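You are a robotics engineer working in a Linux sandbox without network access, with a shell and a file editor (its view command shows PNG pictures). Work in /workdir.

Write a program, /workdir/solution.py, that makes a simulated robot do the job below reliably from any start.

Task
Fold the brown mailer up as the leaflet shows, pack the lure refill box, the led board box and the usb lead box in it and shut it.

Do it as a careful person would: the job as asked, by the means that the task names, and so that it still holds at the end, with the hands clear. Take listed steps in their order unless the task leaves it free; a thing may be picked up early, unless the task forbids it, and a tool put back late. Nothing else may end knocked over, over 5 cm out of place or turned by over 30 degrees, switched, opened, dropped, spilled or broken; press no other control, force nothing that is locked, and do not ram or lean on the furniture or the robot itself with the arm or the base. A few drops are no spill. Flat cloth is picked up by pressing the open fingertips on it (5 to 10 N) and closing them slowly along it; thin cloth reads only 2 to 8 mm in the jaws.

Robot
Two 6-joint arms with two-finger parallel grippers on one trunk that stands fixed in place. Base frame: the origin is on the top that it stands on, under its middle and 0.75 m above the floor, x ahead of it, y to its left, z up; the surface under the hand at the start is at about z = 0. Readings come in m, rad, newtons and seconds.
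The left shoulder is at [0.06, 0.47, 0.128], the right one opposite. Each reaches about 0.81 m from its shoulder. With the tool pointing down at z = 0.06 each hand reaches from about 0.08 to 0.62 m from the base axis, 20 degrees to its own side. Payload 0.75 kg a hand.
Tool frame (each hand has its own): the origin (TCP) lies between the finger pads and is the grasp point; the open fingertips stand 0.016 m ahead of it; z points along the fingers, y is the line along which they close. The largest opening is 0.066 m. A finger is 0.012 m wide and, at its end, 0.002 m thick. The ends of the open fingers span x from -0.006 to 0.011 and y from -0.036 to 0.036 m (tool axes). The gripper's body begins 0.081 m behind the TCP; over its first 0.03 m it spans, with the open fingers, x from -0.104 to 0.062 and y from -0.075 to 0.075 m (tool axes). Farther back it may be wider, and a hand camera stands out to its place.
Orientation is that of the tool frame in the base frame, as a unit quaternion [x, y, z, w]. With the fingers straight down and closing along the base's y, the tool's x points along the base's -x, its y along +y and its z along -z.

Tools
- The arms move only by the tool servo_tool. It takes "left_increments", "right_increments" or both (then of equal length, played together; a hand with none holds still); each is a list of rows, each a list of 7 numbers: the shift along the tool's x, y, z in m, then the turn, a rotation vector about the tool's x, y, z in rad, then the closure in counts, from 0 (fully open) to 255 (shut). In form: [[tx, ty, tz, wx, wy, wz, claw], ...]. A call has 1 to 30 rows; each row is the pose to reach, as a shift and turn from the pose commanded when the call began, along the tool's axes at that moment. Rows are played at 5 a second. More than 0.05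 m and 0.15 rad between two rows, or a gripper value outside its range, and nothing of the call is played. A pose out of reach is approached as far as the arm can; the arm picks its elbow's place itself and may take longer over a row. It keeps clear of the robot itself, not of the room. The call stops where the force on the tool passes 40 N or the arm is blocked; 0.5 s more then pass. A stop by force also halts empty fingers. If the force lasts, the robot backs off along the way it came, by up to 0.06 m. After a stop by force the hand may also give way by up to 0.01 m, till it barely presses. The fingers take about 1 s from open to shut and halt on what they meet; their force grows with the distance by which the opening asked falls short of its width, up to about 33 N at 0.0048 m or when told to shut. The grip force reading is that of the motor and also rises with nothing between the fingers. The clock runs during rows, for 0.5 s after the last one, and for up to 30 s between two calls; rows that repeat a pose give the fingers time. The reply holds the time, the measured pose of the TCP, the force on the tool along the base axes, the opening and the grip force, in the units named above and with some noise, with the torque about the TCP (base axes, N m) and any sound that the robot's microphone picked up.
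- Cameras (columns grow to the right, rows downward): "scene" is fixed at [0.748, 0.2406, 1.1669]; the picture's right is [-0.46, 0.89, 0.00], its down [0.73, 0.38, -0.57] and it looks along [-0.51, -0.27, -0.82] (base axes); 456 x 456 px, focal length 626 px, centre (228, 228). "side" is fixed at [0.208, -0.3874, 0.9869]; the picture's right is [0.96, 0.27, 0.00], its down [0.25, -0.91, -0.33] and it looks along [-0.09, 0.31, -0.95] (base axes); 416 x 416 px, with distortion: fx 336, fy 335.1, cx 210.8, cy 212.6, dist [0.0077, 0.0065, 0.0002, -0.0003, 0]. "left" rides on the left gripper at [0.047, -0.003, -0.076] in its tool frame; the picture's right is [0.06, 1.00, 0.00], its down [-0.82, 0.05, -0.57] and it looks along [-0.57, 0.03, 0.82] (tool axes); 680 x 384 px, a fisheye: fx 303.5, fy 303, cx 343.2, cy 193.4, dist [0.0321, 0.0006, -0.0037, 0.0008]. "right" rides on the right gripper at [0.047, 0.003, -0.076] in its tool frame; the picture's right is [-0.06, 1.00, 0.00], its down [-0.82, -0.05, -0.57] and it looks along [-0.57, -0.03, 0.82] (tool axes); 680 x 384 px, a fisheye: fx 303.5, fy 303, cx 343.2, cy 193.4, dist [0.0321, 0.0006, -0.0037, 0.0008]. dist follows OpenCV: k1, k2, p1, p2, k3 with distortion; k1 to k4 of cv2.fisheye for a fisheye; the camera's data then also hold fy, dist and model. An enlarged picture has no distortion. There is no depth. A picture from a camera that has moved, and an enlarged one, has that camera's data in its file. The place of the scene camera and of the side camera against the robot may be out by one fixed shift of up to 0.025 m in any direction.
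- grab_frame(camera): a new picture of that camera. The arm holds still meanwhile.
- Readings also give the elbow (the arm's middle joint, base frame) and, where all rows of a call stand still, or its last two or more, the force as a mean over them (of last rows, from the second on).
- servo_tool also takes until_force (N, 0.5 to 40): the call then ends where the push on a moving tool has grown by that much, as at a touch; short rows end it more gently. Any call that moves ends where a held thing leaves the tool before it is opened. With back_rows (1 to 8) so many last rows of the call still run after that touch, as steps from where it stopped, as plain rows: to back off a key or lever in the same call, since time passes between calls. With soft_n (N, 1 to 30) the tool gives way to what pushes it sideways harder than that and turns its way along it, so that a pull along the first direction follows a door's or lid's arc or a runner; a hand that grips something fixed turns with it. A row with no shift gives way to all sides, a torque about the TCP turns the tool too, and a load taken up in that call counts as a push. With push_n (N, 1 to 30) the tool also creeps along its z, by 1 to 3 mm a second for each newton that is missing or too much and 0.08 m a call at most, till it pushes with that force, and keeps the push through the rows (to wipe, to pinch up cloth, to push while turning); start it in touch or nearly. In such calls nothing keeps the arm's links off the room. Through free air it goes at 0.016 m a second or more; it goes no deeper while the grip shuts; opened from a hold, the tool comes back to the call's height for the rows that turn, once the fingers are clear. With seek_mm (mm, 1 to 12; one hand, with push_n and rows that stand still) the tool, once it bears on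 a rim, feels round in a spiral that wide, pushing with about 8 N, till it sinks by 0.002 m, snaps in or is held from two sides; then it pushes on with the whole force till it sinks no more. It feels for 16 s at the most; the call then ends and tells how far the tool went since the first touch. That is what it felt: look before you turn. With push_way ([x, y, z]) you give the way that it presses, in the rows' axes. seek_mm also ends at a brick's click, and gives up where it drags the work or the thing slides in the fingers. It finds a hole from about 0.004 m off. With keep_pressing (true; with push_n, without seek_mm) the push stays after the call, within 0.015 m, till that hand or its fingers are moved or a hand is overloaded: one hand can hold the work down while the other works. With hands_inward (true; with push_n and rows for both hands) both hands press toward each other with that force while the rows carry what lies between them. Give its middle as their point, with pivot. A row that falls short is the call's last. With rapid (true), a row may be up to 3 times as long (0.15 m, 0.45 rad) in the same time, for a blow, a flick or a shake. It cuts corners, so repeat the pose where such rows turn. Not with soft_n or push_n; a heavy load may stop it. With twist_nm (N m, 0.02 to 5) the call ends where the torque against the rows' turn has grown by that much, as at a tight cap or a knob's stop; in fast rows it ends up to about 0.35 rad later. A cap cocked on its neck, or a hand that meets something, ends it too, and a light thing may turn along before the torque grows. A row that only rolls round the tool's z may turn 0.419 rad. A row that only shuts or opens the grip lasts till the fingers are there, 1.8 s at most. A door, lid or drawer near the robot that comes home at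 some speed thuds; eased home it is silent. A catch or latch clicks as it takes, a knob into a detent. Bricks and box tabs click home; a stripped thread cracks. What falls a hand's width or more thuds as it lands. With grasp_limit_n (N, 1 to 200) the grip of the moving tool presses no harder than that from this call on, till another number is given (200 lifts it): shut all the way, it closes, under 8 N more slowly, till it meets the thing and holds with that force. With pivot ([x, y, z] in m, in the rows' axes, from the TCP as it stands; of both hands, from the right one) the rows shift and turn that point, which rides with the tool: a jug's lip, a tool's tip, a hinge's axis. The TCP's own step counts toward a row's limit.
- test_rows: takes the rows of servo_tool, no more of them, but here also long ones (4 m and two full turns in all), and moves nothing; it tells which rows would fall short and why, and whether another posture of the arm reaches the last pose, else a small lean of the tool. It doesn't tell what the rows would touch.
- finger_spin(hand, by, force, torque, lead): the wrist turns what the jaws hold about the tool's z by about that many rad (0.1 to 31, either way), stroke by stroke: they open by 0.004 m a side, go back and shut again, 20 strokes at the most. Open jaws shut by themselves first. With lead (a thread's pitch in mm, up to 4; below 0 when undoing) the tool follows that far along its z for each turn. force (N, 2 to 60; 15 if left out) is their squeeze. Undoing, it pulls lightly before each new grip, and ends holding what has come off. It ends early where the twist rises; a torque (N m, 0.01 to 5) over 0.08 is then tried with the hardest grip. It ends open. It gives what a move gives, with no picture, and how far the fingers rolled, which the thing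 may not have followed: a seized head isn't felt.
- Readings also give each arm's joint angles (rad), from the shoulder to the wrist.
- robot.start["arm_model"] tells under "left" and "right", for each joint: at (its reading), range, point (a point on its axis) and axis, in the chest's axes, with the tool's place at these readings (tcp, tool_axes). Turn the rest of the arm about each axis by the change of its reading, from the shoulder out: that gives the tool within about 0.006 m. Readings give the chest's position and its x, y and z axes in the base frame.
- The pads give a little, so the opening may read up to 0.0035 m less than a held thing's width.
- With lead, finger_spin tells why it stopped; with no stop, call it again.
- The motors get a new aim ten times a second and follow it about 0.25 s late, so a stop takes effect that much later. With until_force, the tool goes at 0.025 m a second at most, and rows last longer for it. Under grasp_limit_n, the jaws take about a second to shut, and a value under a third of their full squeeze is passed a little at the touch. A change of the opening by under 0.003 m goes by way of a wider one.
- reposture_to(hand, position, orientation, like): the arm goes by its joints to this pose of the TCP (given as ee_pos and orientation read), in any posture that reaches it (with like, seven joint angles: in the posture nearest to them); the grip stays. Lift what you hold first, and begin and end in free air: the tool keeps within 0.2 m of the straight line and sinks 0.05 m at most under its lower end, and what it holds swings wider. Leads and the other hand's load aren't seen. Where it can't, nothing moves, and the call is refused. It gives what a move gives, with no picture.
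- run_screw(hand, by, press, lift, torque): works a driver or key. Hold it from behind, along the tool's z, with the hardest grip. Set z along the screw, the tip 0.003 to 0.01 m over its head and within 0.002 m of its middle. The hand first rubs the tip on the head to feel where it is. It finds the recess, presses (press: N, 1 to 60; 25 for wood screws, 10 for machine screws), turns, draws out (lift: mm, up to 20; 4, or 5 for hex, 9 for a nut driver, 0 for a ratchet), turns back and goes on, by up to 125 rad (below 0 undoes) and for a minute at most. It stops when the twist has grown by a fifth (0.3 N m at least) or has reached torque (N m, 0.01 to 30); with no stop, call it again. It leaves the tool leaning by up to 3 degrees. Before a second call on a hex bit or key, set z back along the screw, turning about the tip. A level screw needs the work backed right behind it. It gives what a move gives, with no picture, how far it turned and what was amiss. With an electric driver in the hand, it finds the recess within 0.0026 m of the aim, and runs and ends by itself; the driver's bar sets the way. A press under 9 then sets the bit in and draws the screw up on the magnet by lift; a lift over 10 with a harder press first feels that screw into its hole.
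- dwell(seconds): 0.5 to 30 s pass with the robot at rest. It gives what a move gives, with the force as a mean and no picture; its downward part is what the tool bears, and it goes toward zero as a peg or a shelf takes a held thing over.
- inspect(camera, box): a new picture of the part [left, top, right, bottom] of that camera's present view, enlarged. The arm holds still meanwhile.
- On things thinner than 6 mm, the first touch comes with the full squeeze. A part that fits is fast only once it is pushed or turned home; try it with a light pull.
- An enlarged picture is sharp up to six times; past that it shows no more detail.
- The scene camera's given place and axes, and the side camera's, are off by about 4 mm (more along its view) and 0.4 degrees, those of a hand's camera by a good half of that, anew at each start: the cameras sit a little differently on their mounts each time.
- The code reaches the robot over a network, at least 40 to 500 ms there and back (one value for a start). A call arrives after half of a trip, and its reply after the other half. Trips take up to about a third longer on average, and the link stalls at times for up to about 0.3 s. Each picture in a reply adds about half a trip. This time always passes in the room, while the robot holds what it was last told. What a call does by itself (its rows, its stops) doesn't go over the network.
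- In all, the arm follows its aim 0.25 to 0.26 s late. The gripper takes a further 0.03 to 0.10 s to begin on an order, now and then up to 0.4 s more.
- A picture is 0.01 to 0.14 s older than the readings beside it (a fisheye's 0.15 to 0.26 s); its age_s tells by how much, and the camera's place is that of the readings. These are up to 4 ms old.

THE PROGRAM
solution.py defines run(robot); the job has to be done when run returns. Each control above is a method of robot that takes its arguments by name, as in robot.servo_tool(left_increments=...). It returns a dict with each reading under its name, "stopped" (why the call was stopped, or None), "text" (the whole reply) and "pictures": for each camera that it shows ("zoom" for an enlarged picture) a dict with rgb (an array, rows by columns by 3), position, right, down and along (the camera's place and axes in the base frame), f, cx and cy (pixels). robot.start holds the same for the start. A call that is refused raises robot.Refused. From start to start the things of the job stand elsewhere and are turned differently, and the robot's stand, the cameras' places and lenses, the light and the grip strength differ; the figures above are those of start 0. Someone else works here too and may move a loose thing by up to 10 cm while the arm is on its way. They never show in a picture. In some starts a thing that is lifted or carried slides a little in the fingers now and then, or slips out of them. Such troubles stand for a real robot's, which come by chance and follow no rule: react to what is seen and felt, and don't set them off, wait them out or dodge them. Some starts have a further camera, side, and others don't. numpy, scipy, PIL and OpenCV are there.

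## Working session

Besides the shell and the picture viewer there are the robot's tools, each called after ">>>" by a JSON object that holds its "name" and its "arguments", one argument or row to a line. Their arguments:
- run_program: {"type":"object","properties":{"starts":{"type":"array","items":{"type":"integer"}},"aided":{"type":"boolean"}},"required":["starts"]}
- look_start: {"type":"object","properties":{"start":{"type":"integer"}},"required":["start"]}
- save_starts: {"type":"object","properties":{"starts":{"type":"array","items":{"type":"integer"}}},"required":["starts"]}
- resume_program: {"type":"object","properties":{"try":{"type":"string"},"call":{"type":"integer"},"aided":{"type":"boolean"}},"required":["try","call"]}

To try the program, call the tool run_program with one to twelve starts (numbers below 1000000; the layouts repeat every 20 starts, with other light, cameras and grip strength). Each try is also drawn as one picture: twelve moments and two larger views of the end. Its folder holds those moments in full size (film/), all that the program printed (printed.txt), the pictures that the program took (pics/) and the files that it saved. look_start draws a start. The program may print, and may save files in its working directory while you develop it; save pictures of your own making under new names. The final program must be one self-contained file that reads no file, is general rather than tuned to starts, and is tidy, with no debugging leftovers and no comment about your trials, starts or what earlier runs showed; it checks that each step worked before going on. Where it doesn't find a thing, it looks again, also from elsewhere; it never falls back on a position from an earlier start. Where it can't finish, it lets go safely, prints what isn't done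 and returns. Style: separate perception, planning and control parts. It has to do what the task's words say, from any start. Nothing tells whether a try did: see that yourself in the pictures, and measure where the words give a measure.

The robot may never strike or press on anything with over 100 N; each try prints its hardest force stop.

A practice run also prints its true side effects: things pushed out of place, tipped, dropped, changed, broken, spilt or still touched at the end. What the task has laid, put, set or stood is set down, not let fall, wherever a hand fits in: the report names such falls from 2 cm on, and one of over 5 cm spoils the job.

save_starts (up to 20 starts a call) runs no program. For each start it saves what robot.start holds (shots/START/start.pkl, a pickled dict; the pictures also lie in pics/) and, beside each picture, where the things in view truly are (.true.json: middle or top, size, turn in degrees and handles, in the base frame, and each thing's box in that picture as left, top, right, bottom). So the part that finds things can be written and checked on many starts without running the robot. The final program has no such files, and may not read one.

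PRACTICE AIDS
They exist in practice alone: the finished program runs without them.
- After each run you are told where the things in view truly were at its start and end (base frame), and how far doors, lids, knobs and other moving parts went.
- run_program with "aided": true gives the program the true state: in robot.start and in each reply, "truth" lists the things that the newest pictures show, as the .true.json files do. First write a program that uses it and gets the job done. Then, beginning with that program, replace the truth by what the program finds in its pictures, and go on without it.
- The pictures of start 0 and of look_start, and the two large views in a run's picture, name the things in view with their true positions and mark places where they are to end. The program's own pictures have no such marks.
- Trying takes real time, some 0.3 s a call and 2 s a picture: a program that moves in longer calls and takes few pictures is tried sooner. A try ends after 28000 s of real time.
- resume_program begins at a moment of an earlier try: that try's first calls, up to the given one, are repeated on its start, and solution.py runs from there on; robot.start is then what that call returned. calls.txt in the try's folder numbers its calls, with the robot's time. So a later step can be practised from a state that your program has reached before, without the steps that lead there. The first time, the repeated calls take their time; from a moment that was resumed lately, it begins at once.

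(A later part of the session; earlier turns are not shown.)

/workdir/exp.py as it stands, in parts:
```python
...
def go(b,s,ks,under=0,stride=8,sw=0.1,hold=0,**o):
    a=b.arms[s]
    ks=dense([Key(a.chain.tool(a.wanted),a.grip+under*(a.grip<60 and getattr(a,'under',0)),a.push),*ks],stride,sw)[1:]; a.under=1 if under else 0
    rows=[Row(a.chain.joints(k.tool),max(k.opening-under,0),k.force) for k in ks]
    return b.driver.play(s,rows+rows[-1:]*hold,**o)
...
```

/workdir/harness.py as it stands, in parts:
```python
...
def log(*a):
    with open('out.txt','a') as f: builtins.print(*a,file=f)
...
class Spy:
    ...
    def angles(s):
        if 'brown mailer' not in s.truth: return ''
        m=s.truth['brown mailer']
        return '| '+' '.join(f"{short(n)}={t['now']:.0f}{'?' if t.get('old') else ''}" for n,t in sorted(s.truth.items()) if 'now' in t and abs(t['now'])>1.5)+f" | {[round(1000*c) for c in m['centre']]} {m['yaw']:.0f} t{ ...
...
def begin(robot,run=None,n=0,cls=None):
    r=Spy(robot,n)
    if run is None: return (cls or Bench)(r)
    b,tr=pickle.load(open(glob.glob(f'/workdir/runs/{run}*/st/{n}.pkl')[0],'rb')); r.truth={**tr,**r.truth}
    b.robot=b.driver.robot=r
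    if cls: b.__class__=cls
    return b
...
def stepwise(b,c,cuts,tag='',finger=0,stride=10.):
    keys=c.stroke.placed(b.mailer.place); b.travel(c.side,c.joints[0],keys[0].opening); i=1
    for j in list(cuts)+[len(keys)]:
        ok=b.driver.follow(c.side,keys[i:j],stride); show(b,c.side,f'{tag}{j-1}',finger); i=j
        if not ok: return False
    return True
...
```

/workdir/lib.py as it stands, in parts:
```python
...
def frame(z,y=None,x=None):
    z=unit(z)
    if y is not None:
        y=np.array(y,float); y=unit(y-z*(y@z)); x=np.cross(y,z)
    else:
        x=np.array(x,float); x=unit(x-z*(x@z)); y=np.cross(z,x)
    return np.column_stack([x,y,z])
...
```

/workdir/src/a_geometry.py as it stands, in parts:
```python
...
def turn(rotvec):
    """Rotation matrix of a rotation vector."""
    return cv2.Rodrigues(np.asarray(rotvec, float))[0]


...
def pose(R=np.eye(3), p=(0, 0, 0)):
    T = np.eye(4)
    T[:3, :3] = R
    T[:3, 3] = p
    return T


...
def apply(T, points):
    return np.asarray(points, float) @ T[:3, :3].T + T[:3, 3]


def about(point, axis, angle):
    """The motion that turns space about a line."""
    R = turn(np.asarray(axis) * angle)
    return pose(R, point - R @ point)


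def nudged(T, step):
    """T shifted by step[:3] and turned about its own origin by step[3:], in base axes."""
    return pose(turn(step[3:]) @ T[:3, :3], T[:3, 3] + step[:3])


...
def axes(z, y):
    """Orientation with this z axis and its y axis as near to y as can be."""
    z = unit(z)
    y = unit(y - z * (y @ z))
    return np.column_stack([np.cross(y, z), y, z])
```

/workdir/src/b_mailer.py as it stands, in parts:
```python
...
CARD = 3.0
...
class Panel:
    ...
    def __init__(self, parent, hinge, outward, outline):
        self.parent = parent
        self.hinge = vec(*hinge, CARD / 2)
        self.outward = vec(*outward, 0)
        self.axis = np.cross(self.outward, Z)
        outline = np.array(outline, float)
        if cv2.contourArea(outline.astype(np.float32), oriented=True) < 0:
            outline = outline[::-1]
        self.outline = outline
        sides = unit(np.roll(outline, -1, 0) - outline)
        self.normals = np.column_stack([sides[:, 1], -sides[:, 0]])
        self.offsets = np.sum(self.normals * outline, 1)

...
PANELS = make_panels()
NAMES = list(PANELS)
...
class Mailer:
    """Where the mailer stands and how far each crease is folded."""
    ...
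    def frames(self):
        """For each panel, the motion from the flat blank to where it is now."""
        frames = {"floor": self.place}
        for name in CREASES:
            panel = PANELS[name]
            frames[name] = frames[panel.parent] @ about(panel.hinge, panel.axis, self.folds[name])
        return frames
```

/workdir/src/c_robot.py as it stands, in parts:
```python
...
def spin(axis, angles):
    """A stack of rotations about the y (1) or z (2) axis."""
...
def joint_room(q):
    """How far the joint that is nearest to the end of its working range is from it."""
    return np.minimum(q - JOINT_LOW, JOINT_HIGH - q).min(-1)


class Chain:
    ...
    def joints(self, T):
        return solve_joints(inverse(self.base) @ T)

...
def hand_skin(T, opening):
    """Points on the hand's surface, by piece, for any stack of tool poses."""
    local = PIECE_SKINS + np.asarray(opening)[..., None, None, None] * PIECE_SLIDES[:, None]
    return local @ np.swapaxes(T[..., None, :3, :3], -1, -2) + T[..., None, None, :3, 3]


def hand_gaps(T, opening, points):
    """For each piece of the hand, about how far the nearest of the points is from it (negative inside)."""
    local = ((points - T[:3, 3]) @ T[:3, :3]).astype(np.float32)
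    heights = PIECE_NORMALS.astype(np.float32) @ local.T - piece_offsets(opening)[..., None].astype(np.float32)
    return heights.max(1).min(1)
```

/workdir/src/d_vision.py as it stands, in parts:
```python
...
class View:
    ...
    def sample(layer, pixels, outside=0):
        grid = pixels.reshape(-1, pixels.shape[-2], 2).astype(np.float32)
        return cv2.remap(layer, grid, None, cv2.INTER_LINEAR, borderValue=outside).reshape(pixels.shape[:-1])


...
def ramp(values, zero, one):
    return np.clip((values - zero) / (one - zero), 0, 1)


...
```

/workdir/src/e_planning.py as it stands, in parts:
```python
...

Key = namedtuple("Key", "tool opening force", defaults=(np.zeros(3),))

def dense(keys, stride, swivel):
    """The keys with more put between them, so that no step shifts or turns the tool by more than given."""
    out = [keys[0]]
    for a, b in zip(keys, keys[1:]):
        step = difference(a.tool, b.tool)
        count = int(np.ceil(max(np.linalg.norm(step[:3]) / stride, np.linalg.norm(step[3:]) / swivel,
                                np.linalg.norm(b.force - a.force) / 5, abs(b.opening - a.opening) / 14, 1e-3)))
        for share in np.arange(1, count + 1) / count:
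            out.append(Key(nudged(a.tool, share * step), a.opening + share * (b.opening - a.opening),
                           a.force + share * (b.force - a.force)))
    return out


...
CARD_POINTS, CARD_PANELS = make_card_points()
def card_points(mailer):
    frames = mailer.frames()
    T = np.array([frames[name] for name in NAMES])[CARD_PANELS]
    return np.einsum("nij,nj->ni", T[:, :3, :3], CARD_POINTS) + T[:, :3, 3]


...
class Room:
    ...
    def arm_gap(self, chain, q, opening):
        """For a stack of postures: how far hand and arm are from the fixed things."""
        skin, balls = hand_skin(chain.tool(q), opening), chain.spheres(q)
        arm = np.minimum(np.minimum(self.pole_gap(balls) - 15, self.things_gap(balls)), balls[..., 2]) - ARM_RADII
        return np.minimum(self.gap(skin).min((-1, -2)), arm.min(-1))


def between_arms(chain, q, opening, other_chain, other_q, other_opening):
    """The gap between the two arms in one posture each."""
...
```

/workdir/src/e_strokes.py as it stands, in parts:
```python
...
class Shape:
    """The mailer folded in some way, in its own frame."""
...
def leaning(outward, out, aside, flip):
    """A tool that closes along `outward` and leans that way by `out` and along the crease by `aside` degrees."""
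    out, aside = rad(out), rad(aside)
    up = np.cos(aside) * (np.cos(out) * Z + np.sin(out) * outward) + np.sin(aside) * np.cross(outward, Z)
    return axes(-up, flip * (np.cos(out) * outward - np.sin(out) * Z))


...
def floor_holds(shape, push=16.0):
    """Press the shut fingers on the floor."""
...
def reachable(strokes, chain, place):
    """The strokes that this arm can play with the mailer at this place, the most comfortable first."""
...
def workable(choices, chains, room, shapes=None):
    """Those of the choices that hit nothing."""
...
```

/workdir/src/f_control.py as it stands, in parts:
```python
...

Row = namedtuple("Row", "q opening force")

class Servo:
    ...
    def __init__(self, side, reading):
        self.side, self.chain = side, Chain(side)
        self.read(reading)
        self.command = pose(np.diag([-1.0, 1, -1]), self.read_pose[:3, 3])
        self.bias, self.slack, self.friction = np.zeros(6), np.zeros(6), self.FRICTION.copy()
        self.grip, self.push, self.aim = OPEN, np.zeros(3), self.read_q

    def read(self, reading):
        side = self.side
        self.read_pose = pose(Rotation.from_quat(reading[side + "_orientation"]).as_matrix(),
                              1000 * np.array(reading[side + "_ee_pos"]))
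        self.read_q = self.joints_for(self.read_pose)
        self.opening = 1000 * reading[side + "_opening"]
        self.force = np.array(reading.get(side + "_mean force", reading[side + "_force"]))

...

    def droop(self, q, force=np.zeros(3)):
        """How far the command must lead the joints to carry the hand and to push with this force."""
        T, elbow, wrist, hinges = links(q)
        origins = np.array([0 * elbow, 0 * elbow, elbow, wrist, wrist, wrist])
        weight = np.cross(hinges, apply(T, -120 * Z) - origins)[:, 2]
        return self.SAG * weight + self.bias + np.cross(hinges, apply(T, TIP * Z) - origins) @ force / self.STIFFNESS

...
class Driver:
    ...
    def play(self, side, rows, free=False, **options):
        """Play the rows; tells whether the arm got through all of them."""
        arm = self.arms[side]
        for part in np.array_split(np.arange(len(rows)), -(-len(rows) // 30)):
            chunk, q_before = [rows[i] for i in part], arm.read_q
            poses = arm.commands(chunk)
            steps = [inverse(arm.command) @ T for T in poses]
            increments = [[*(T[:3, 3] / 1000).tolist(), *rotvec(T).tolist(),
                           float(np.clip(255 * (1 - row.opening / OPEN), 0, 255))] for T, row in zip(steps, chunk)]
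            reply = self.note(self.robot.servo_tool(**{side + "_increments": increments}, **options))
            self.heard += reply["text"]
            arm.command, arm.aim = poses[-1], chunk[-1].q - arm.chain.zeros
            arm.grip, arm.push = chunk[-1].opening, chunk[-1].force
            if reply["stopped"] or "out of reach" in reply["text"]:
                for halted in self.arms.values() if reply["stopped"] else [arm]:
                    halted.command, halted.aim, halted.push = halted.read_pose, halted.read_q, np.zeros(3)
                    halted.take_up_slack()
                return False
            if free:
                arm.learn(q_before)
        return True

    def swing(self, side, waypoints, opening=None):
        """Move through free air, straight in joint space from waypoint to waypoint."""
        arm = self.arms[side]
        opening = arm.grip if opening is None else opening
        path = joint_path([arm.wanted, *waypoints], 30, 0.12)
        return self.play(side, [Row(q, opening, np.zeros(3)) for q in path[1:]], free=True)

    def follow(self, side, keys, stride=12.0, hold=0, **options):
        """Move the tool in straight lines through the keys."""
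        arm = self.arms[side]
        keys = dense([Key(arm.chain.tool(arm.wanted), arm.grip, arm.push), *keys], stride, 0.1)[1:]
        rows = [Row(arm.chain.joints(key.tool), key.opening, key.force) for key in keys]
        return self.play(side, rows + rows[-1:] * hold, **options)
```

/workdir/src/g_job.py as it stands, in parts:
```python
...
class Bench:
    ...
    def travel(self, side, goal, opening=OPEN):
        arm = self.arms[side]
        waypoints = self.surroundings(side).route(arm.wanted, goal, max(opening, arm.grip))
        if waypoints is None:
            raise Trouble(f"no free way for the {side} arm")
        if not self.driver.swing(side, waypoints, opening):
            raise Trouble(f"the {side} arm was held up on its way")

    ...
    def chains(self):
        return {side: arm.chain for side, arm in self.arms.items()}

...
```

View /workdir/my/g.png

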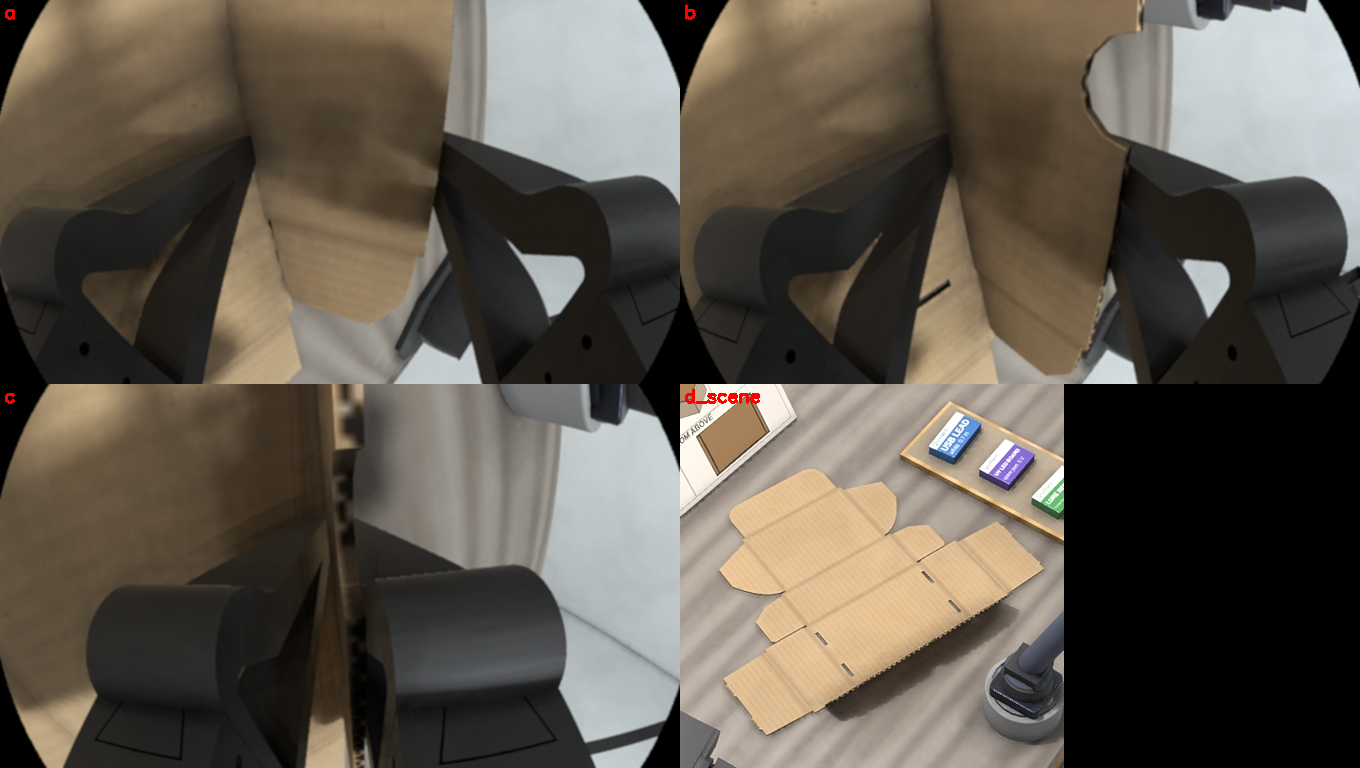

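```bash
cd /workdir; grep -l "=76\|=102\|=116" runs/*/out.txt runs/*/printed.txt 2>/dev/null; for f in $(grep -l "=76\|=102\|=116" runs/*/out.txt | head -2); do echo $f; cut -c1-200 $f | head -50; done
```

```text
runs/013_start8/out.txt
runs/018_start28/out.txt
runs/013_start8/out.txt
[38] (-240, 45) l tip [-240.8   -0.8   40.3] err [-0.8 -0.7 -0.6] F [ 1.4  3.3 -1.2] op 0.0 | LIW=28 LWT=1 ROW=1 | [0.205, -0.02, 0.002] -109 t0
[39] (-240, 4) l tip [-240.5    0.8   -0.6] err [-0.6  0.8 -0.5] F [-0.5  0.7  1.8] op 0.0 | LIW=28 LWT=1 ROW=1 | [0.205, -0.02, 0.002] -109 t0
[40] (-215, 4) l tip [-219.3    3.2   -0.2] err [-4.3  3.2 -0.1] F [-7.7 -4.9  4.4] op 0.0 | LIW=29 LWT=1 ROW=1 | [0.205, -0.02, 0.002] -109 t0
[41] 50 l tip [-198.8    1.9   28.7] err [-2.8  1.9 -1.2] F [-2.   0.8 -3. ] op 0.0 | LIW=47 LOW=5 LWT=7 ROW=1 | [0.206, -0.02, 0.002] -109 t0
[42] back l tip [-210.4    1.6    5.5] err [-1.9  1.5 -0.7] F [-1.2  0.2  3.3] op 0.0 | LIW=40 LWT=4 ROW=1 | [0.206, -0.02, 0.002] -109 t0
[43] 75 l tip [-182.3    1.9   39.3] err [-2.8  1.9 -0.8] F [-1.6 -0.6 -1.5] op 0.0 | LIW=53 LOW=12 LWT=10 ROW=1 | [0.206, -0.02, 0.002] -109 t0
[44] back l tip [-206.4    1.8   16.8] err [-1.5  1.7 -0.5] F [-1.6  0.1  3.3] op 0.0 | LIW=44 LWT=6 ROW=1 | [0.206, -0.02, 0.002] -109 t0
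[45] 100 l tip [-162.9    3.2   41.6] err [-2.8  3.1 -0.6] F [-3.5 -3.9  1.6] op 0.0 | LIW=79 LOW=10 LWT=12 ROW=1 | [0.206, -0.02, 0.002] -109 t0
[46] back l tip [-193.4    0.6   31.8] err [-0.4  0.6 -0.7] F [-0.2  2.4  1.2] op 0.0 | LIW=56 LOW=5 LWT=5 ROW=1 | [0.206, -0.02, 0.002] -109 t0
[47] 100 l tip [-162.7    3.2   41.8] err [-2.5  3.  -0.3] F [-4.  -2.6  0.3] op 0.0 | LIW=82 LOW=8 LWT=10 | [0.206, -0.02, 0.002] -109 t0
[48] held l tip [-160.8    4.2   42.1] err [-0.7  4.  -0.1] F [-3.  -1.9  1.1] op 0.0 | LIW=85 LOW=8 LWT=10 | [0.206, -0.02, 0.002] -109 t0
[49] back l tip [-194.     1.1   31.8] err [-1.   1.1 -0.7] F [0.6 1.  1.4] op 0.0 | LIW=60 LOW=2 LWT=3 | [0.206, -0.02, 0.002] -109 t0
[50] 125 l tip [-143.6    3.5   35.9] err [-2.2  3.4 -0.1] F [-4.7 -3.4  1.3] op 0.0 | LIW=113 LOW=7 LWT=10 | [0.206, -0.02, 0.002] -109 t0
[51] back l tip [-176.4   -0.    39.2] err [-0.6  0.  -2. ] F [ 1.4  3.7 -1.5] op 0.0 | LIW=76 LOW=3 LWT=4 | [0.206, -0.02, 0.002] -109 t0
[53] 150 l tip [-128.3    3.    23.3] err [-1.3  2.9  0.8] F [-3.7 -2.9  2.6] op 0.0 | LIW=139 LOW=4 LWT=9 | [0.206, -0.02, 0.002] -109 t0
[54] back l tip [-157.8   -0.4   39.8] err [-1.6 -0.4 -1.8] F [ 2.4  4.5 -1.5] op 0.0 | LIW=102 LWT=5 | [0.206, -0.02, 0.002] -109 t0
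[55] 170 l tip [-119.6    3.4    9.5] err [0.7 3.2 1.3] F [-2.7 -3.5  4.1] op 0.0 | LIW=155 LWT=11 | [0.206, -0.02, 0.002] -109 t0
[56] back l tip [-143.4    1.1   33.6] err [-1.8  1.1 -2.4] F [ 2.4  2.7 -0.9] op 0.0 | LIW=121 LWT=4 | [0.206, -0.02, 0.002] -109 t0
[58] 30s l tip [-145.8    0.4   36.7] err [-4.3  0.4  0.7] F [ 0.9  2.  -1.2] op 0.0 | LIW=117 LOW=1 LWT=4 | [0.206, -0.019, 0.002] -109 t0
[59] 30s l tip [-145.7    0.8   38.6] err [-4.2  0.7  2.6] F [ 0.   0.7 -0.6] op 0.0 | LIW=116 LOW=1 LWT=4 | [0.206, -0.019, 0.002] -109 t0
runs/018_start28/out.txt
left [ 0.8 -1.  -0.7 -4.2 -0.1 -2.1 -4.4  0.4 -4.5  0.6  0.4  0.  -1.5 -0.4  1.3 -0.1 -0.4  0.1]
right [ 2.1 -0.3  0.3 -7.   1.8 -2.6  1.3  1.7 -1.3 -0.9 -0.3  0.  -2.2  1.7  0.3  0.1 -0.3  0.2]
scene [11.2 -8.6 -1.4 -0.1 -0.1 -0.2]
side [ 6.4 -3.9 -7.4  0.1 -0.1 -0.2]
[ 201.1  -20.3 -109.2]
== calibrated call 40 t=184 cpu=96 |  | [206, -16, 2] -109 t0
  plan left 1.84 {'along': 35, 'out': 10, 'aside': 20} 3.9
  plan right 0.0 {'x': 72, 'y': 0, 'azimuth': 0, 'lean': 0, 'roll': 45} 3.9
[42] hold1 r tip [74.5  1.1  8.9] err [ 1.3 -0.1  0.9] F [0. 0. 2.] op 0.0 |  | [206, -16, 2] -109 t0
[43] hold2 r tip [76.6  1.3  1.6] err [ 3.2  0.  -1.4] F [-3. -0. 23.] op 0.0 |  | [206, -16, 2] -109 t0
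[45] lift1 l tip [ -36.  -115.7    4. ] err [-2.5 -1.  -1.1] F [-1. -2.  7.] op 24.4 |  | [206, -16, 2] -109 t0
[46] lift2 l tip [ -35.7 -108.3    4.2] err [-2.2 -1.5 -0.4] F [-3. -2. -0.] op 24.5 |  | [206, -16, 2] -109 t0
[47] lift3 l tip [ -34.5 -103.6    4.4] err [-1.   3.1 -0.2] F [ -4. -10.   3.] op 25.9 |  | [208, -17, 1] -110 t0
[48] lift5 l tip [-37.5 -95.8  12.5] err [-4.1  9.9 -2.9] F [ 0.  0. -4.] op 24.4 |  | [210, -18, 2] -111 t0
[49] lift9 l tip [-41.4 -79.1  45.6] err [-7.6  4.2 -7.9] F [ 0.  1. -3.] op 24.4 |  | [210, -18, 2] -111 t0
[50] lift10 l tip [-35.3 -93.6  63.8] err [-1.8  0.9 -1.7] F [ 4.  3. -0.] op 24.4 |  | [210, -18, 2] -111 t0
  truth |  | [210, -18, 2] -111 t0
== lifted call 53 t=210 cpu=102 |  | [210, -18, 2] -111 t0
```

```bash
cd /workdir
cat > solution.py <<'E'
import sys; sys.path.insert(0,'/workdir')
from exp import *
def run(robot):
    b=begin(robot,'022',87)
    S=Shape(b.mailer.folds); M=b.mailer.place
    H=[h for h in floor_holds(S) if h.notes['x']==-72 and h.notes['y']==34 and h.notes['lean']==34]
    h=next(workable(reachable(H,b.chains['left'],M),b.chains,b.room)); log(h.stroke.notes)
    stepwise(b,h,[],'hold')
    R=leaning(-Y,0,0,1); s='right'
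    if joint_room(b.chains[s].joints(M@pose(R,(60,-90,60))))<0.1: R=leaning(-Y,0,0,-1)
    def key(a,off=0):
        T=S.but({'front':a}); return Key(M@pose(R,T.at('front',65,-56.5-52,-off)-R@vec(TIP_X,0,TIP)),0)
    b.travel(s,b.chains[s].joints(nudged(key(45,5).tool,vec(0,0,50,0,0,0))),0)
    go(b,s,[key(45,5)])
    def ang(): b.robot.grab_frame(camera='side'); return b.robot.truth['front wall']['now']
    for a,w in((120,0),(120,0),(120,30),(140,0),(140,10),(160,0),(172,0)):
        go(b,s,[key(x) for x in np.linspace(70,a,7)]); 
        if w: b.robot.dwell(seconds=w)
        t=ang()
        go(b,s,[key(x) for x in np.linspace(a,45,7)]); r=ang(); b.robot.dwell(seconds=10)
        log(a,w,'max',t,'rest',r,ang(),b.robot.angles())
E
```

```text
(no output)
```

>>> {"name": "resume_program", "arguments": {
  "try": "022_start8",
  "call": 87,
  "aided": true
}}

```text
start 8: the program ran to its end; ended at 517 s after 48 calls; force stops 0; side effects: mailer is still touched; picture: runs/023_start8/film.png
truly, at the start (base frame, m): brown mailer middle [0.206, -0.016, 0.002], turned -109.0 degrees; lure refill box middle [0.133, -0.321, 0.02], turned -94.0 degrees; brown mailer inside top [0.21, -0.018, 0.003], turned -109.0 degrees; led board box middle [0.221, -0.322, 0.02], turned -91.0 degrees; usb lead box middle [0.309, -0.322, 0.021], turned -87.0 degrees; spares board middle [0.221, -0.322, 0.006], turned -91.0 degrees; brown mailer right lid wing middle [0.338, -0.172, 0.002], turned to 0.0 degrees (shut 90.0, open 0.0); brown mailer right back ear middle [0.251, -0.153, 0.002], turned to 0.0 degrees (shut 90.0, open 0.0); brown mailer right inner wall middle [0.143, -0.2, 0.002], turned to 0.0 degrees (shut 90.0, open 0.0); brown mailer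 left inner wall middle [0.269, 0.167, 0.002], turned to 0.0 degrees (shut 90.0, open 0.0); brown mailer right wall top middle [0.154, -0.168, 0.002], turned to 0.0 degrees (shut 90.0, open 0.0); brown mailer right outer wall middle [0.166, -0.135, 0.002], turned to -0.0 degrees (shut 90.0, open 0.0); brown mailer left wall top middle [0.258, 0.135, 0.002], turned to 0.0 degrees (shut 90.0, open 0.0); brown mailer lid middle [0.371, -0.073, 0.002], turned to -0.0 degrees (shut 90.0, open 0.0); brown mailer tuck flap middle [0.449, -0.099, 0.002], turned to -0.0 degrees (shut 90.0, open 0.0); brown mailer back wall middle [0.29, -0.045, 0.002], turned to -0.0 degrees (shut 90.0, open 0.0)
truly, at the end (base frame, m): brown mailer middle [0.213, -0.012, 0.002], turned -108.0 degrees; lure refill box middle [0.133, -0.321, 0.02], turned -94.0 degrees; brown mailer inside top [0.217, -0.013, 0.003], turned -108.0 degrees; led board box middle [0.221, -0.322, 0.02], turned -91.0 degrees; usb lead box middle [0.309, -0.322, 0.021], turned -87.0 degrees; brown mailer left outer wall middle [0.252, 0.107, 0.002], turned to 0.1 degrees (shut 90.0, open 0.0); brown mailer right front ear middle [0.111, -0.096, 0.031], turned to -33.3 degrees (shut 90.0, open 0.0); brown mailer left back ear middle [0.331, 0.071, 0.002], turned to 0.1 degrees (shut 90.0, open 0.0); brown mailer front wall middle [0.158, 0.006, 0.033], turned to 88.3 degrees (shut 90.0, open 0.0); brown mailer left wall top middle [0.262, 0.14, 0.002], turned to -0.1 degrees (shut 90.0, open 0.0); brown mailer back wall middle [0.297, -0.039, 0.002], turned to 0.0 degrees (shut 90.0, open 0.0); brown mailer left front ear middle [0.18, 0.115, 0.031], turned to -33.3 degrees (shut 90.0, open 0.0); brown mailer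 left inner wall middle [0.273, 0.173, 0.002], turned to -0.1 degrees (shut 90.0, open 0.0); brown mailer right outer wall middle [0.175, -0.131, 0.002], turned to 0.1 degrees (shut 90.0, open 0.0); brown mailer left lid wing middle [0.412, 0.034, 0.002], turned to 0.1 degrees (shut 90.0, open 0.0); brown mailer right wall top middle [0.164, -0.164, 0.002], turned to -0.1 degrees (shut 90.0, open 0.0)
truly, parts that move: brown mailer right lid wing turns from 90 (shut) to 0 (open) degrees: 0 at the start, 0 to 0.1 on the way, 0.1 at the end; brown mailer right back ear turns from 90 (shut) to 0 (open) degrees: 0 at the start, 0 to 0.3 on the way, 0.2 at the end; brown mailer right inner wall turns from 90 (shut) to 0 (open) degrees: 0 at the start, -0.1 to 0 on the way, -0.1 at the end; brown mailer left inner wall turns from 90 (shut) to 0 (open) degrees: 0 at the start, -0.1 to 0 on the way, -0.1 at the end; brown mailer right wall top turns from 90 (shut) to 0 (open) degrees: 0 at the start, -0.1 to 0 on the way, -0.1 at the end; brown mailer right outer wall turns from 90 (shut) to 0 (open) degrees: -0 at the start, -0 to 0.3 on the way, 0.1 at the end; brown mailer left wall top turns from 90 (shut) to 0 (open) degrees: 0 at the start, -0.1 to 0 on the way, -0.1 at the end; brown mailer lid turns from 90 (shut) to 0 (open) degrees: -0 at the start, -0 to -0 on the way, 0 at the end
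```

```bash
cd /workdir; ./o
```

```text
/workdir/runs/023_start8
{'x': -72, 'y': 34, 'azimuth': 150, 'lean': 34, 'roll': 180}
[89] hold2 l tip [-75.8  31.3   3.1] err [-2.1 -2.5 -1.8] F [ 1.  2. 25.] op 0.0 | FW=63 | [211, -11, 2] -109 t0
120 0 max 113.3 rest 63.4 63.4 | FW=63 | [211, -11, 2] -109 t0
120 0 max 113.8 rest 57.2 56.1 | FW=56 | [212, -11, 2] -109 t0
120 30 max 117.4 rest 68.2 68.2 | FW=68 | [212, -12, 2] -108 t0
140 0 max 134.0 rest 74.2 74.2 | FW=74 | [213, -12, 2] -108 t0
140 10 max 135.6 rest 80.4 80.4 | FW=80 | [213, -12, 2] -108 t0
160 0 max 144.3 rest 83.8 83.8 | FW=84 LFE=-10 RFE=-10 | [213, -12, 2] -108 t0
172 0 max 150.7 rest 88.3 88.3 | FW=88 LFE=-33 RFE=-33 | [213, -12, 2] -108 t0
```

```bash
cd /workdir
python3 - <<'E'
import re
p='src/e_planning.py'; s=open(p).read()
s=s.replace('''Key = namedtuple("Key", "tool opening force", defaults=(np.zeros(3),))''','''NO_FORCE = np.zeros(3)
Key = namedtuple("Key", "tool opening force squeeze", defaults=(NO_FORCE, 0.0))''')
s=s.replace('''abs(b.opening - a.opening) / 14, 1e-3)))
        for share in np.arange(1, count + 1) / count:
            out.append(Key(nudged(a.tool, share * step), a.opening + share * (b.opening - a.opening),
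                           a.force + share * (b.force - a.force)))''','''abs(b.opening - a.opening) / 9, 1e-3)))
        for share in np.arange(1, count + 1) / count:
            out.append(Key(nudged(a.tool, share * step), *(u + share * (v - u) for u, v in zip(a[1:], b[1:]))))''')
open(p,'w').write(s)
p='src/f_control.py'; s=open(p).read()
s=s.replace('''Row = namedtuple("Row", "q opening force")''','''Row = namedtuple("Row", "q opening force squeeze", defaults=(NO_FORCE, 0.0))''')
s=s.replace('self.grip, self.push, self.aim = OPEN, np.zeros(3), self.read_q','self.aim, self.grip, self.push, self.squeeze = self.read_q, OPEN, NO_FORCE, 0.0')
s=s.replace('255 * (1 - row.opening / OPEN), 0, 255))] for T, row in zip(steps, chunk)]','255 * (1 - (row.opening - row.squeeze) / OPEN), 0, 255))]\n                          for T, row in zip(steps, chunk)]')
s=s.replace('arm.grip, arm.push = chunk[-1].opening, chunk[-1].force','arm.grip, arm.push, arm.squeeze = chunk[-1][1:]')
s=s.replace('Row(q, opening, np.zeros(3)) for q in path[1:]','Row(q, opening, NO_FORCE, squeeze) for q in path[1:]')
s=s.replace('def swing(self, side, waypoints, opening=None):','def swing(self, side, waypoints, opening, squeeze=0.0):').replace("        opening = arm.grip if opening is None else opening\n","")
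s=s.replace('arm.grip, arm.push), *keys]','arm.grip, arm.push, arm.squeeze), *keys]').replace('Row(arm.chain.joints(key.tool), key.opening, key.force)','Row(arm.chain.joints(key.tool), *key[1:])')
s=s.replace('halted.read_q, np.zeros(3)','halted.read_q, NO_FORCE').replace('force=np.zeros(3)','force=NO_FORCE')
open(p,'w').write(s)
E
cat > src/e_strokes.py <<'E'


# ---- Strokes: what a hand does to the mailer, laid out in the mailer's own frame ----

class Shape:
    """The mailer folded in some way, in its own frame."""

    def __init__(self, folds):
        self.folds = folds
        self.frames = Mailer(np.eye(4), folds).frames()

    def degrees(self, name):
        return np.degrees(self.folds[name])

    def but(self, changes):
        """The same with some creases at other angles, given in degrees."""
        return Shape({**self.folds, **{name: rad(angle) for name, angle in changes.items()}})

    def toward(self, changes, count):
        """The shapes on the way from this one to those changes."""
        return [self.but({name: (1 - share) * self.degrees(name) + share * angle for name, angle in changes.items()})
                for share in np.linspace(0, 1, count)]

    def at(self, name, reach, along, depth=0.0):
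        """A point given from a panel's hinge: toward its end, along the hinge, and off its middle plane (inward)."""
        panel = PANELS[name]
        return apply(self.frames[name], panel.hinge + reach * panel.outward + along * panel.axis + depth * Z)

    def way(self, name, direction):
        return self.frames[name][:3, :3] @ direction

    @functools.cached_property
    def cloud(self):
        """Points on the card and their panels; of what lies flat only a few, sunk out of the fingertips' way."""
        points = card_points(Mailer(np.eye(4), self.folds))
        raised = points[:, 2] > 6
        return (np.vstack([points[raised], points[~raised][::40] - 9 * Z]),
                np.append(CARD_PANELS[raised], CARD_PANELS[~raised][::40]))


class Stroke:
    """One way to do a step: keys for the tool in named legs, and the mailer's shape at each key."""

    MARGINS = vec(*[2] * len(FINGERS), *[8] * len(PALM))

    def __init__(self, touches, cost=0.0, **notes):
        self.touches, self.cost, self.notes = [NAMES.index(name) for name in touches], cost, notes
        self.keys, self.shapes, self.legs, self.touching = [], [], [], []

    def add(self, leg, shape, R, point, opening, finger=0, force=NO_FORCE, squeeze=0.0, touching=True):
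        """A key with the end of one finger's pad (finger -1 or 1, 0 for between both) at the point."""
        self.keys.append(Key(pose(R, point - R @ vec(TIP_X, finger * opening / 2, TIP)), opening, force, squeeze))
        self.shapes.append(shape)
        self.legs.append(leg)
        self.touching.append(touching)

    def clears(self, cloud=None):
        """Whether the hand keeps off the table and off all card but what its fingers are to touch."""
        for key, shape, touching in zip(self.keys, self.shapes, self.touching):
            points, panels = cloud or shape.cloud
            heights = hand_skin(key.tool, key.opening)[..., 2]
            if heights[len(FINGERS):].min() < 8 or heights[:len(FINGERS)].min() < -1.5:
                return False
            if (hand_gaps(key.tool, key.opening, points) < self.MARGINS).any():
                others = points[~np.isin(panels, self.touches)] if touching else points
                if ((hand_gaps(key.tool, key.opening, points)[len(FINGERS):] < 6).any()
                        or (hand_gaps(key.tool, key.opening, others) < self.MARGINS).any()):
                    return False
        return True

    @functools.cached_property
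    def sound(self):
        return self.clears()

    @functools.cached_property
    def swept(self):
        """The card in all shapes that it takes during the stroke."""
        clouds = [shape.cloud for shape in {id(shape): shape for shape in self.shapes}.values()]
        return tuple(np.concatenate([cloud[i][::2] for cloud in clouds]) for i in (0, 1))

    def placed(self, place, *legs):
        return [key._replace(tool=place @ key.tool, force=place[:3, :3] @ key.force)
                for key, leg in zip(self.keys, self.legs) if leg in legs or not legs]


def leaning(outward, out, aside, flip):
    """A tool that closes along `outward` and leans that way by `out` and along the crease by `aside` degrees."""
    out, aside = rad(out), rad(aside)
    up = np.cos(aside) * (np.cos(out) * Z + np.sin(out) * outward) + np.sin(aside) * np.cross(outward, Z)
    return axes(-up, flip * (np.cos(out) * outward - np.sin(out) * Z))


@functools.cache
def pointing(azimuth, lean, roll):
    """A tool whose hand leans toward the azimuth; all in degrees."""
    return spin(2, rad(azimuth)) @ spin(1, rad(lean)) @ spin(2, rad(roll - azimuth)) @ np.diag([-1.0, 1, -1])


def tip_extent(R, direction):
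    """How far the shut fingers' end stands out from its middle in a direction."""
    return 6 * abs(R[:, 0] @ direction) + 2.3 * abs(R[:, 1] @ direction)


def settled(degrees):
    """About where a crease comes to rest after being folded so far."""
    return max(0.6 * degrees - 8, 0)


def scissors(shape, name, places, lean, shut=False):
    """One fingertip stands on a flat panel's crease while the other grips its end; then the hand rolls over.

    A panel that already stands steeply slides up the finger as the jaws shut, till it is pinched.
    """
    panel, start, press = PANELS[name], shape.degrees(name), -14 * Z
    seat = max(panel.length * np.cos(rad(start)) - 59, -3.0)
    leads = np.linspace(start, 90 if shut else start, 4)
    leans = np.linspace(0, lean, 4)
    shapes = [shape.but({name: angle}) for angle in leads + leans]
    after = shape.but({name: settled(leads[-1] + lean)})

    def span(lead):
        return max(panel.length * (np.cos(rad(lead)) - 0.15 * np.sin(rad(lead))) - seat, 2)

    for along, aside, flip in itertools.product(places, (-32, -16, 0, 16, 32), (-1, 1)):
        stroke = Stroke([name, panel.parent], abs(aside) / 40)
        R = leaning(panel.outward, 2.3 if start < 8 else 0, aside, flip)
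        anvil = panel.hinge + along * panel.axis + seat * panel.outward + (CARD / 2 + 6 * abs(np.sin(rad(aside)))) * Z
        wide = min(span(start) + 22, 65)
        stroke.add("near", shape, R, anvil + (14 + panel.length * np.sin(rad(start))) * Z, wide, -flip)
        stroke.add("near", shape, R, anvil + 4 * Z, wide, -flip)
        stroke.add("set", shape, R, anvil, wide, -flip, press)
        stroke.add("grip", shape, R, anvil, span(start), -flip, press, 9)
        for lead, angle, turned in list(zip(leads, leans, shapes))[1:]:
            roll = about(panel.hinge, panel.axis, rad(angle))
            point = apply(roll, anvil) if seat > 0 else anvil
            stroke.add("fold", turned, roll[:3, :3] @ R, point, span(lead), -flip, press, 9)
        stroke.add("open", turned, roll[:3, :3] @ R, point, min(span(leads[-1]) + 14, OPEN), -flip, press)
        wide = min(span(after.degrees(name)) + 22, OPEN)
        stroke.add("leave", after, R, anvil + 3 * Z, wide, -flip)
        stroke.add("leave", after, R, anvil + (14 + panel.length * np.sin(after.folds[name])) * Z, wide, -flip)
        stroke.notes.update(along=along, aside=aside, flip=flip, span=span(leads[-1]))
        yield stroke


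def pinches(shape, name, places, way, after, pull=0.0):
    """Pinch a panel's end and lead it through a row of shapes; let it spring back to `after`."""
    panel = PANELS[name]
    reach, wide = panel.length - 20, 26.0
    for along, aside, flip in itertools.product(places, (-45, -30, -15, 0, 15, 30, 45), (-1, 1)):
        stroke = Stroke([name], abs(aside) / 60, along=along, aside=aside, flip=flip)
        held = leaning(panel.outward, 90, aside, flip)
        R = way[0].way(name, held)
        edge = shape.at(name, panel.length, along + 20 * np.tan(rad(aside)))
        stroke.add("near", shape, R, edge - 18 * R[:, 2], wide, touching=False)
        stroke.add("near", shape, R, edge + 20 / np.cos(rad(aside)) * R[:, 2], wide)
        stroke.add("grip", way[0], R, way[0].at(name, reach, along), CARD, squeeze=9)
        for led in way[1:]:
            force = pull * led.way(panel.parent, panel.outward)
            stroke.add("fold", led, led.way(name, held), led.at(name, reach, along), CARD, force=force, squeeze=9)
        for led in after:
            stroke.add("back", led, led.way(name, held), led.at(name, reach, along), CARD, squeeze=9)
        R = led.way(name, held)
        stroke.add("open", led, R, led.at(name, reach, along), wide + 10)
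        stroke.add("leave", led, R, led.at(name, reach, along) - 45 * R[:, 2], wide + 10)
        yield stroke


def pushes(shape, name, spots, angle, follows=(0, 0.4, 0.8)):
    """Push a panel over to an angle with the shut fingers, from behind."""
    panel, start = PANELS[name], shape.degrees(name)
    way, after = shape.toward({name: angle}, 5), shape.but({name: settled(angle)})
    hinge = shape.way(name, panel.axis)
    for azimuth, lean, roll, follow in itertools.product(range(0, 360, 20), (15, 30, 45, 60, 72), range(0, 360, 90), follows):
        turns = [turn(hinge * rad(follow * (pushed.degrees(name) - start))) @ pointing(azimuth, lean, roll + azimuth)
                 for pushed in (*way, after)]
        facing = [R[:, 2] @ pushed.way(name, Z) for R, pushed in zip(turns, way)]
        if facing[0] < -0.05 or min(facing[2:]) < 0.42 or max(R[2, 2] for R in turns) > -0.25:
            continue
        for reach, along in spots:
            stroke = Stroke([name], lean / 150 + follow / 3 + 0.6 * ramp(facing[0], 0.45, 0),
                            azimuth=azimuth, lean=lean, roll=roll, follow=follow, along=along)

            def behind(pushed, R, gap):
                return pushed.at(name, reach, along, -CARD / 2 - tip_extent(R, pushed.way(name, Z)) - gap)

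            gap = 8 + 40 * max(0.42 - facing[0], 0)
            stroke.add("near", shape, turns[0], behind(shape, turns[0], gap) - 35 * turns[0][:, 2], 0, touching=False)
            stroke.add("near", shape, turns[0], behind(shape, turns[0], gap), 0, touching=False)
            for pushed, R in list(zip(way, turns))[1:]:
                stroke.add("fold", pushed, R, behind(pushed, R, 0), 0)
            stroke.add("back", way[3], turns[3], behind(way[3], turns[3], 0), 0)
            stroke.add("back", after, turns[-1], behind(after, turns[-1], 10), 0)
            stroke.add("leave", after, turns[-1], behind(after, turns[-1], 12) - 35 * turns[-1][:, 2], 0)
            yield stroke


def presses(shape, spots, push=16.0):
    """Hold the mailer by pressing the shut fingers on one of these spots of card that lies flat."""
    directions = [(0, 0)] + list(itertools.product(range(0, 360, 30), (18, 34, 48)))
    for (x, y), (azimuth, lean), roll in itertools.product(spots, directions, range(0, 360, 45)):
        stroke = Stroke([], lean / 80, x=x, y=y, azimuth=azimuth, lean=lean, roll=roll)
        R = pointing(azimuth, lean, roll)
        tip = vec(x, y, CARD + tip_extent(R, Z))
        stroke.add("near", shape, R, tip + 12 * Z - 25 * R[:, 2], 0)
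        stroke.add("near", shape, R, tip + 5 * Z, 0)
        stroke.add("set", shape, R, tip, 0, force=-push * Z)
        yield stroke


# ---- Which arm plays which stroke, and where the mailer has to stand for it ----

Choice = namedtuple("Choice", "cost side stroke joints")


class Step:
    """The strokes that would do one step, and the holds of which the other hand has to take one."""

    def __init__(self, strokes, holds=()):
        self.strokes, self.holds = list(strokes), list(holds)
        self.tools = [np.array([[key.tool for key in stroke.keys] for stroke in group]) for group in (self.strokes, self.holds)]
        self.clear_holds = {}

    @staticmethod
    def comfort(q):
        """The cost of playing each row of postures; infinite where the arm cannot."""
        room = joint_room(q).min(-1)
        smooth = np.abs(np.diff(q, axis=-2)).max((-1, -2), initial=0) < 1.3
        return np.where((room > 0) & smooth, 2 * ramp(room, 0.45, 0) ** 2 + ramp(q[..., 4].min(-1), 0.8, 0.2), np.inf)

    def playable(self, group, chain, place):
        strokes = (self.strokes, self.holds)[group]
        q = chain.joints(place @ self.tools[group])
        costs = self.comfort(q) + [stroke.cost for stroke in strokes]
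        return [Choice(costs[i], chain.side, strokes[i], q[i]) for i in np.argsort(costs) if costs[i] < np.inf]

    def hold_clears(self, hold):
        if hold not in self.clear_holds:
            self.clear_holds[hold] = hold.clears(self.strokes[0].swept)
        return self.clear_holds[hold]

    def choose(self, chains, room, place):
        """The best stroke and arm for it with the mailer at this place, and a hold that keeps out of its way."""
        def free(choice):
            openings = np.array([key.opening for key in choice.stroke.keys])
            return room.arm_gap(chains[choice.side], choice.joints, openings).min() > 8

        options = sorted((c for chain in chains.values() for c in self.playable(0, chain, place)), key=lambda c: c.cost)
        grips, best = {}, None
        for work in itertools.islice((c for c in options if c.stroke.sound and free(c)), 14):
            if not self.holds:
                return work, None
            if best and work.cost > best[0].cost + 0.4:
                break
            other = OTHER[work.side]
            if other not in grips:
                holds = (c for c in self.playable(1, chains[other], place) if self.hold_clears(c.stroke) and free(c))
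                grips[other] = list(itertools.islice(holds, 150))
            for hold in grips[other]:
                if best and work.cost + hold.cost > best[0].cost + best[1].cost:
                    break
                grip = chains[other], hold.joints[-1], hold.stroke.keys[-1].opening
                if all(between_arms(chains[work.side], q, key.opening, *grip) > 35
                       for q, key in list(zip(work.joints, work.stroke.keys))[::-1]):
                    best = work, hold
                    break
        return best

    def promise(self, chains, places):
        """For many places at once, about what the step would cost there if only the arms' reach counted."""
        rng, samples = np.random.default_rng(0), []
        for strokes, tools, good, keys in zip((self.strokes, self.holds), self.tools,
                                              (lambda stroke: stroke.sound, self.hold_clears), (slice(1, None, 2), [-1])):
            picked = list(itertools.islice((i for i in rng.permutation(len(strokes)) if good(strokes[i])), 50))
            samples.append((tools[picked][:, keys], vec(*(strokes[i].cost for i in picked))) if picked else None)

        def least(sample, chain):
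            if sample is None:
                return np.inf
            return np.concatenate([(self.comfort(chain.joints(part[:, None, None] @ sample[0])[..., None, :]).max(-1)
                                    + sample[1]).min(-1) for part in np.array_split(places, len(places) // 200 + 1)])

        return np.minimum(*(least(samples[0], chains[side]) + (least(samples[1], chains[OTHER[side]]) if self.holds else 0)
                            for side in chains))
E
python3 - <<'E'
p='/workdir/src/b_mailer.py'; s=open(p).read()
s=s.replace("""        self.outline = outline
""","""        self.outline = outline
        self.length = np.max((outline - hinge) @ outward)
""")
open(p,'w').write(s)
E
```

```text
(no output)
```

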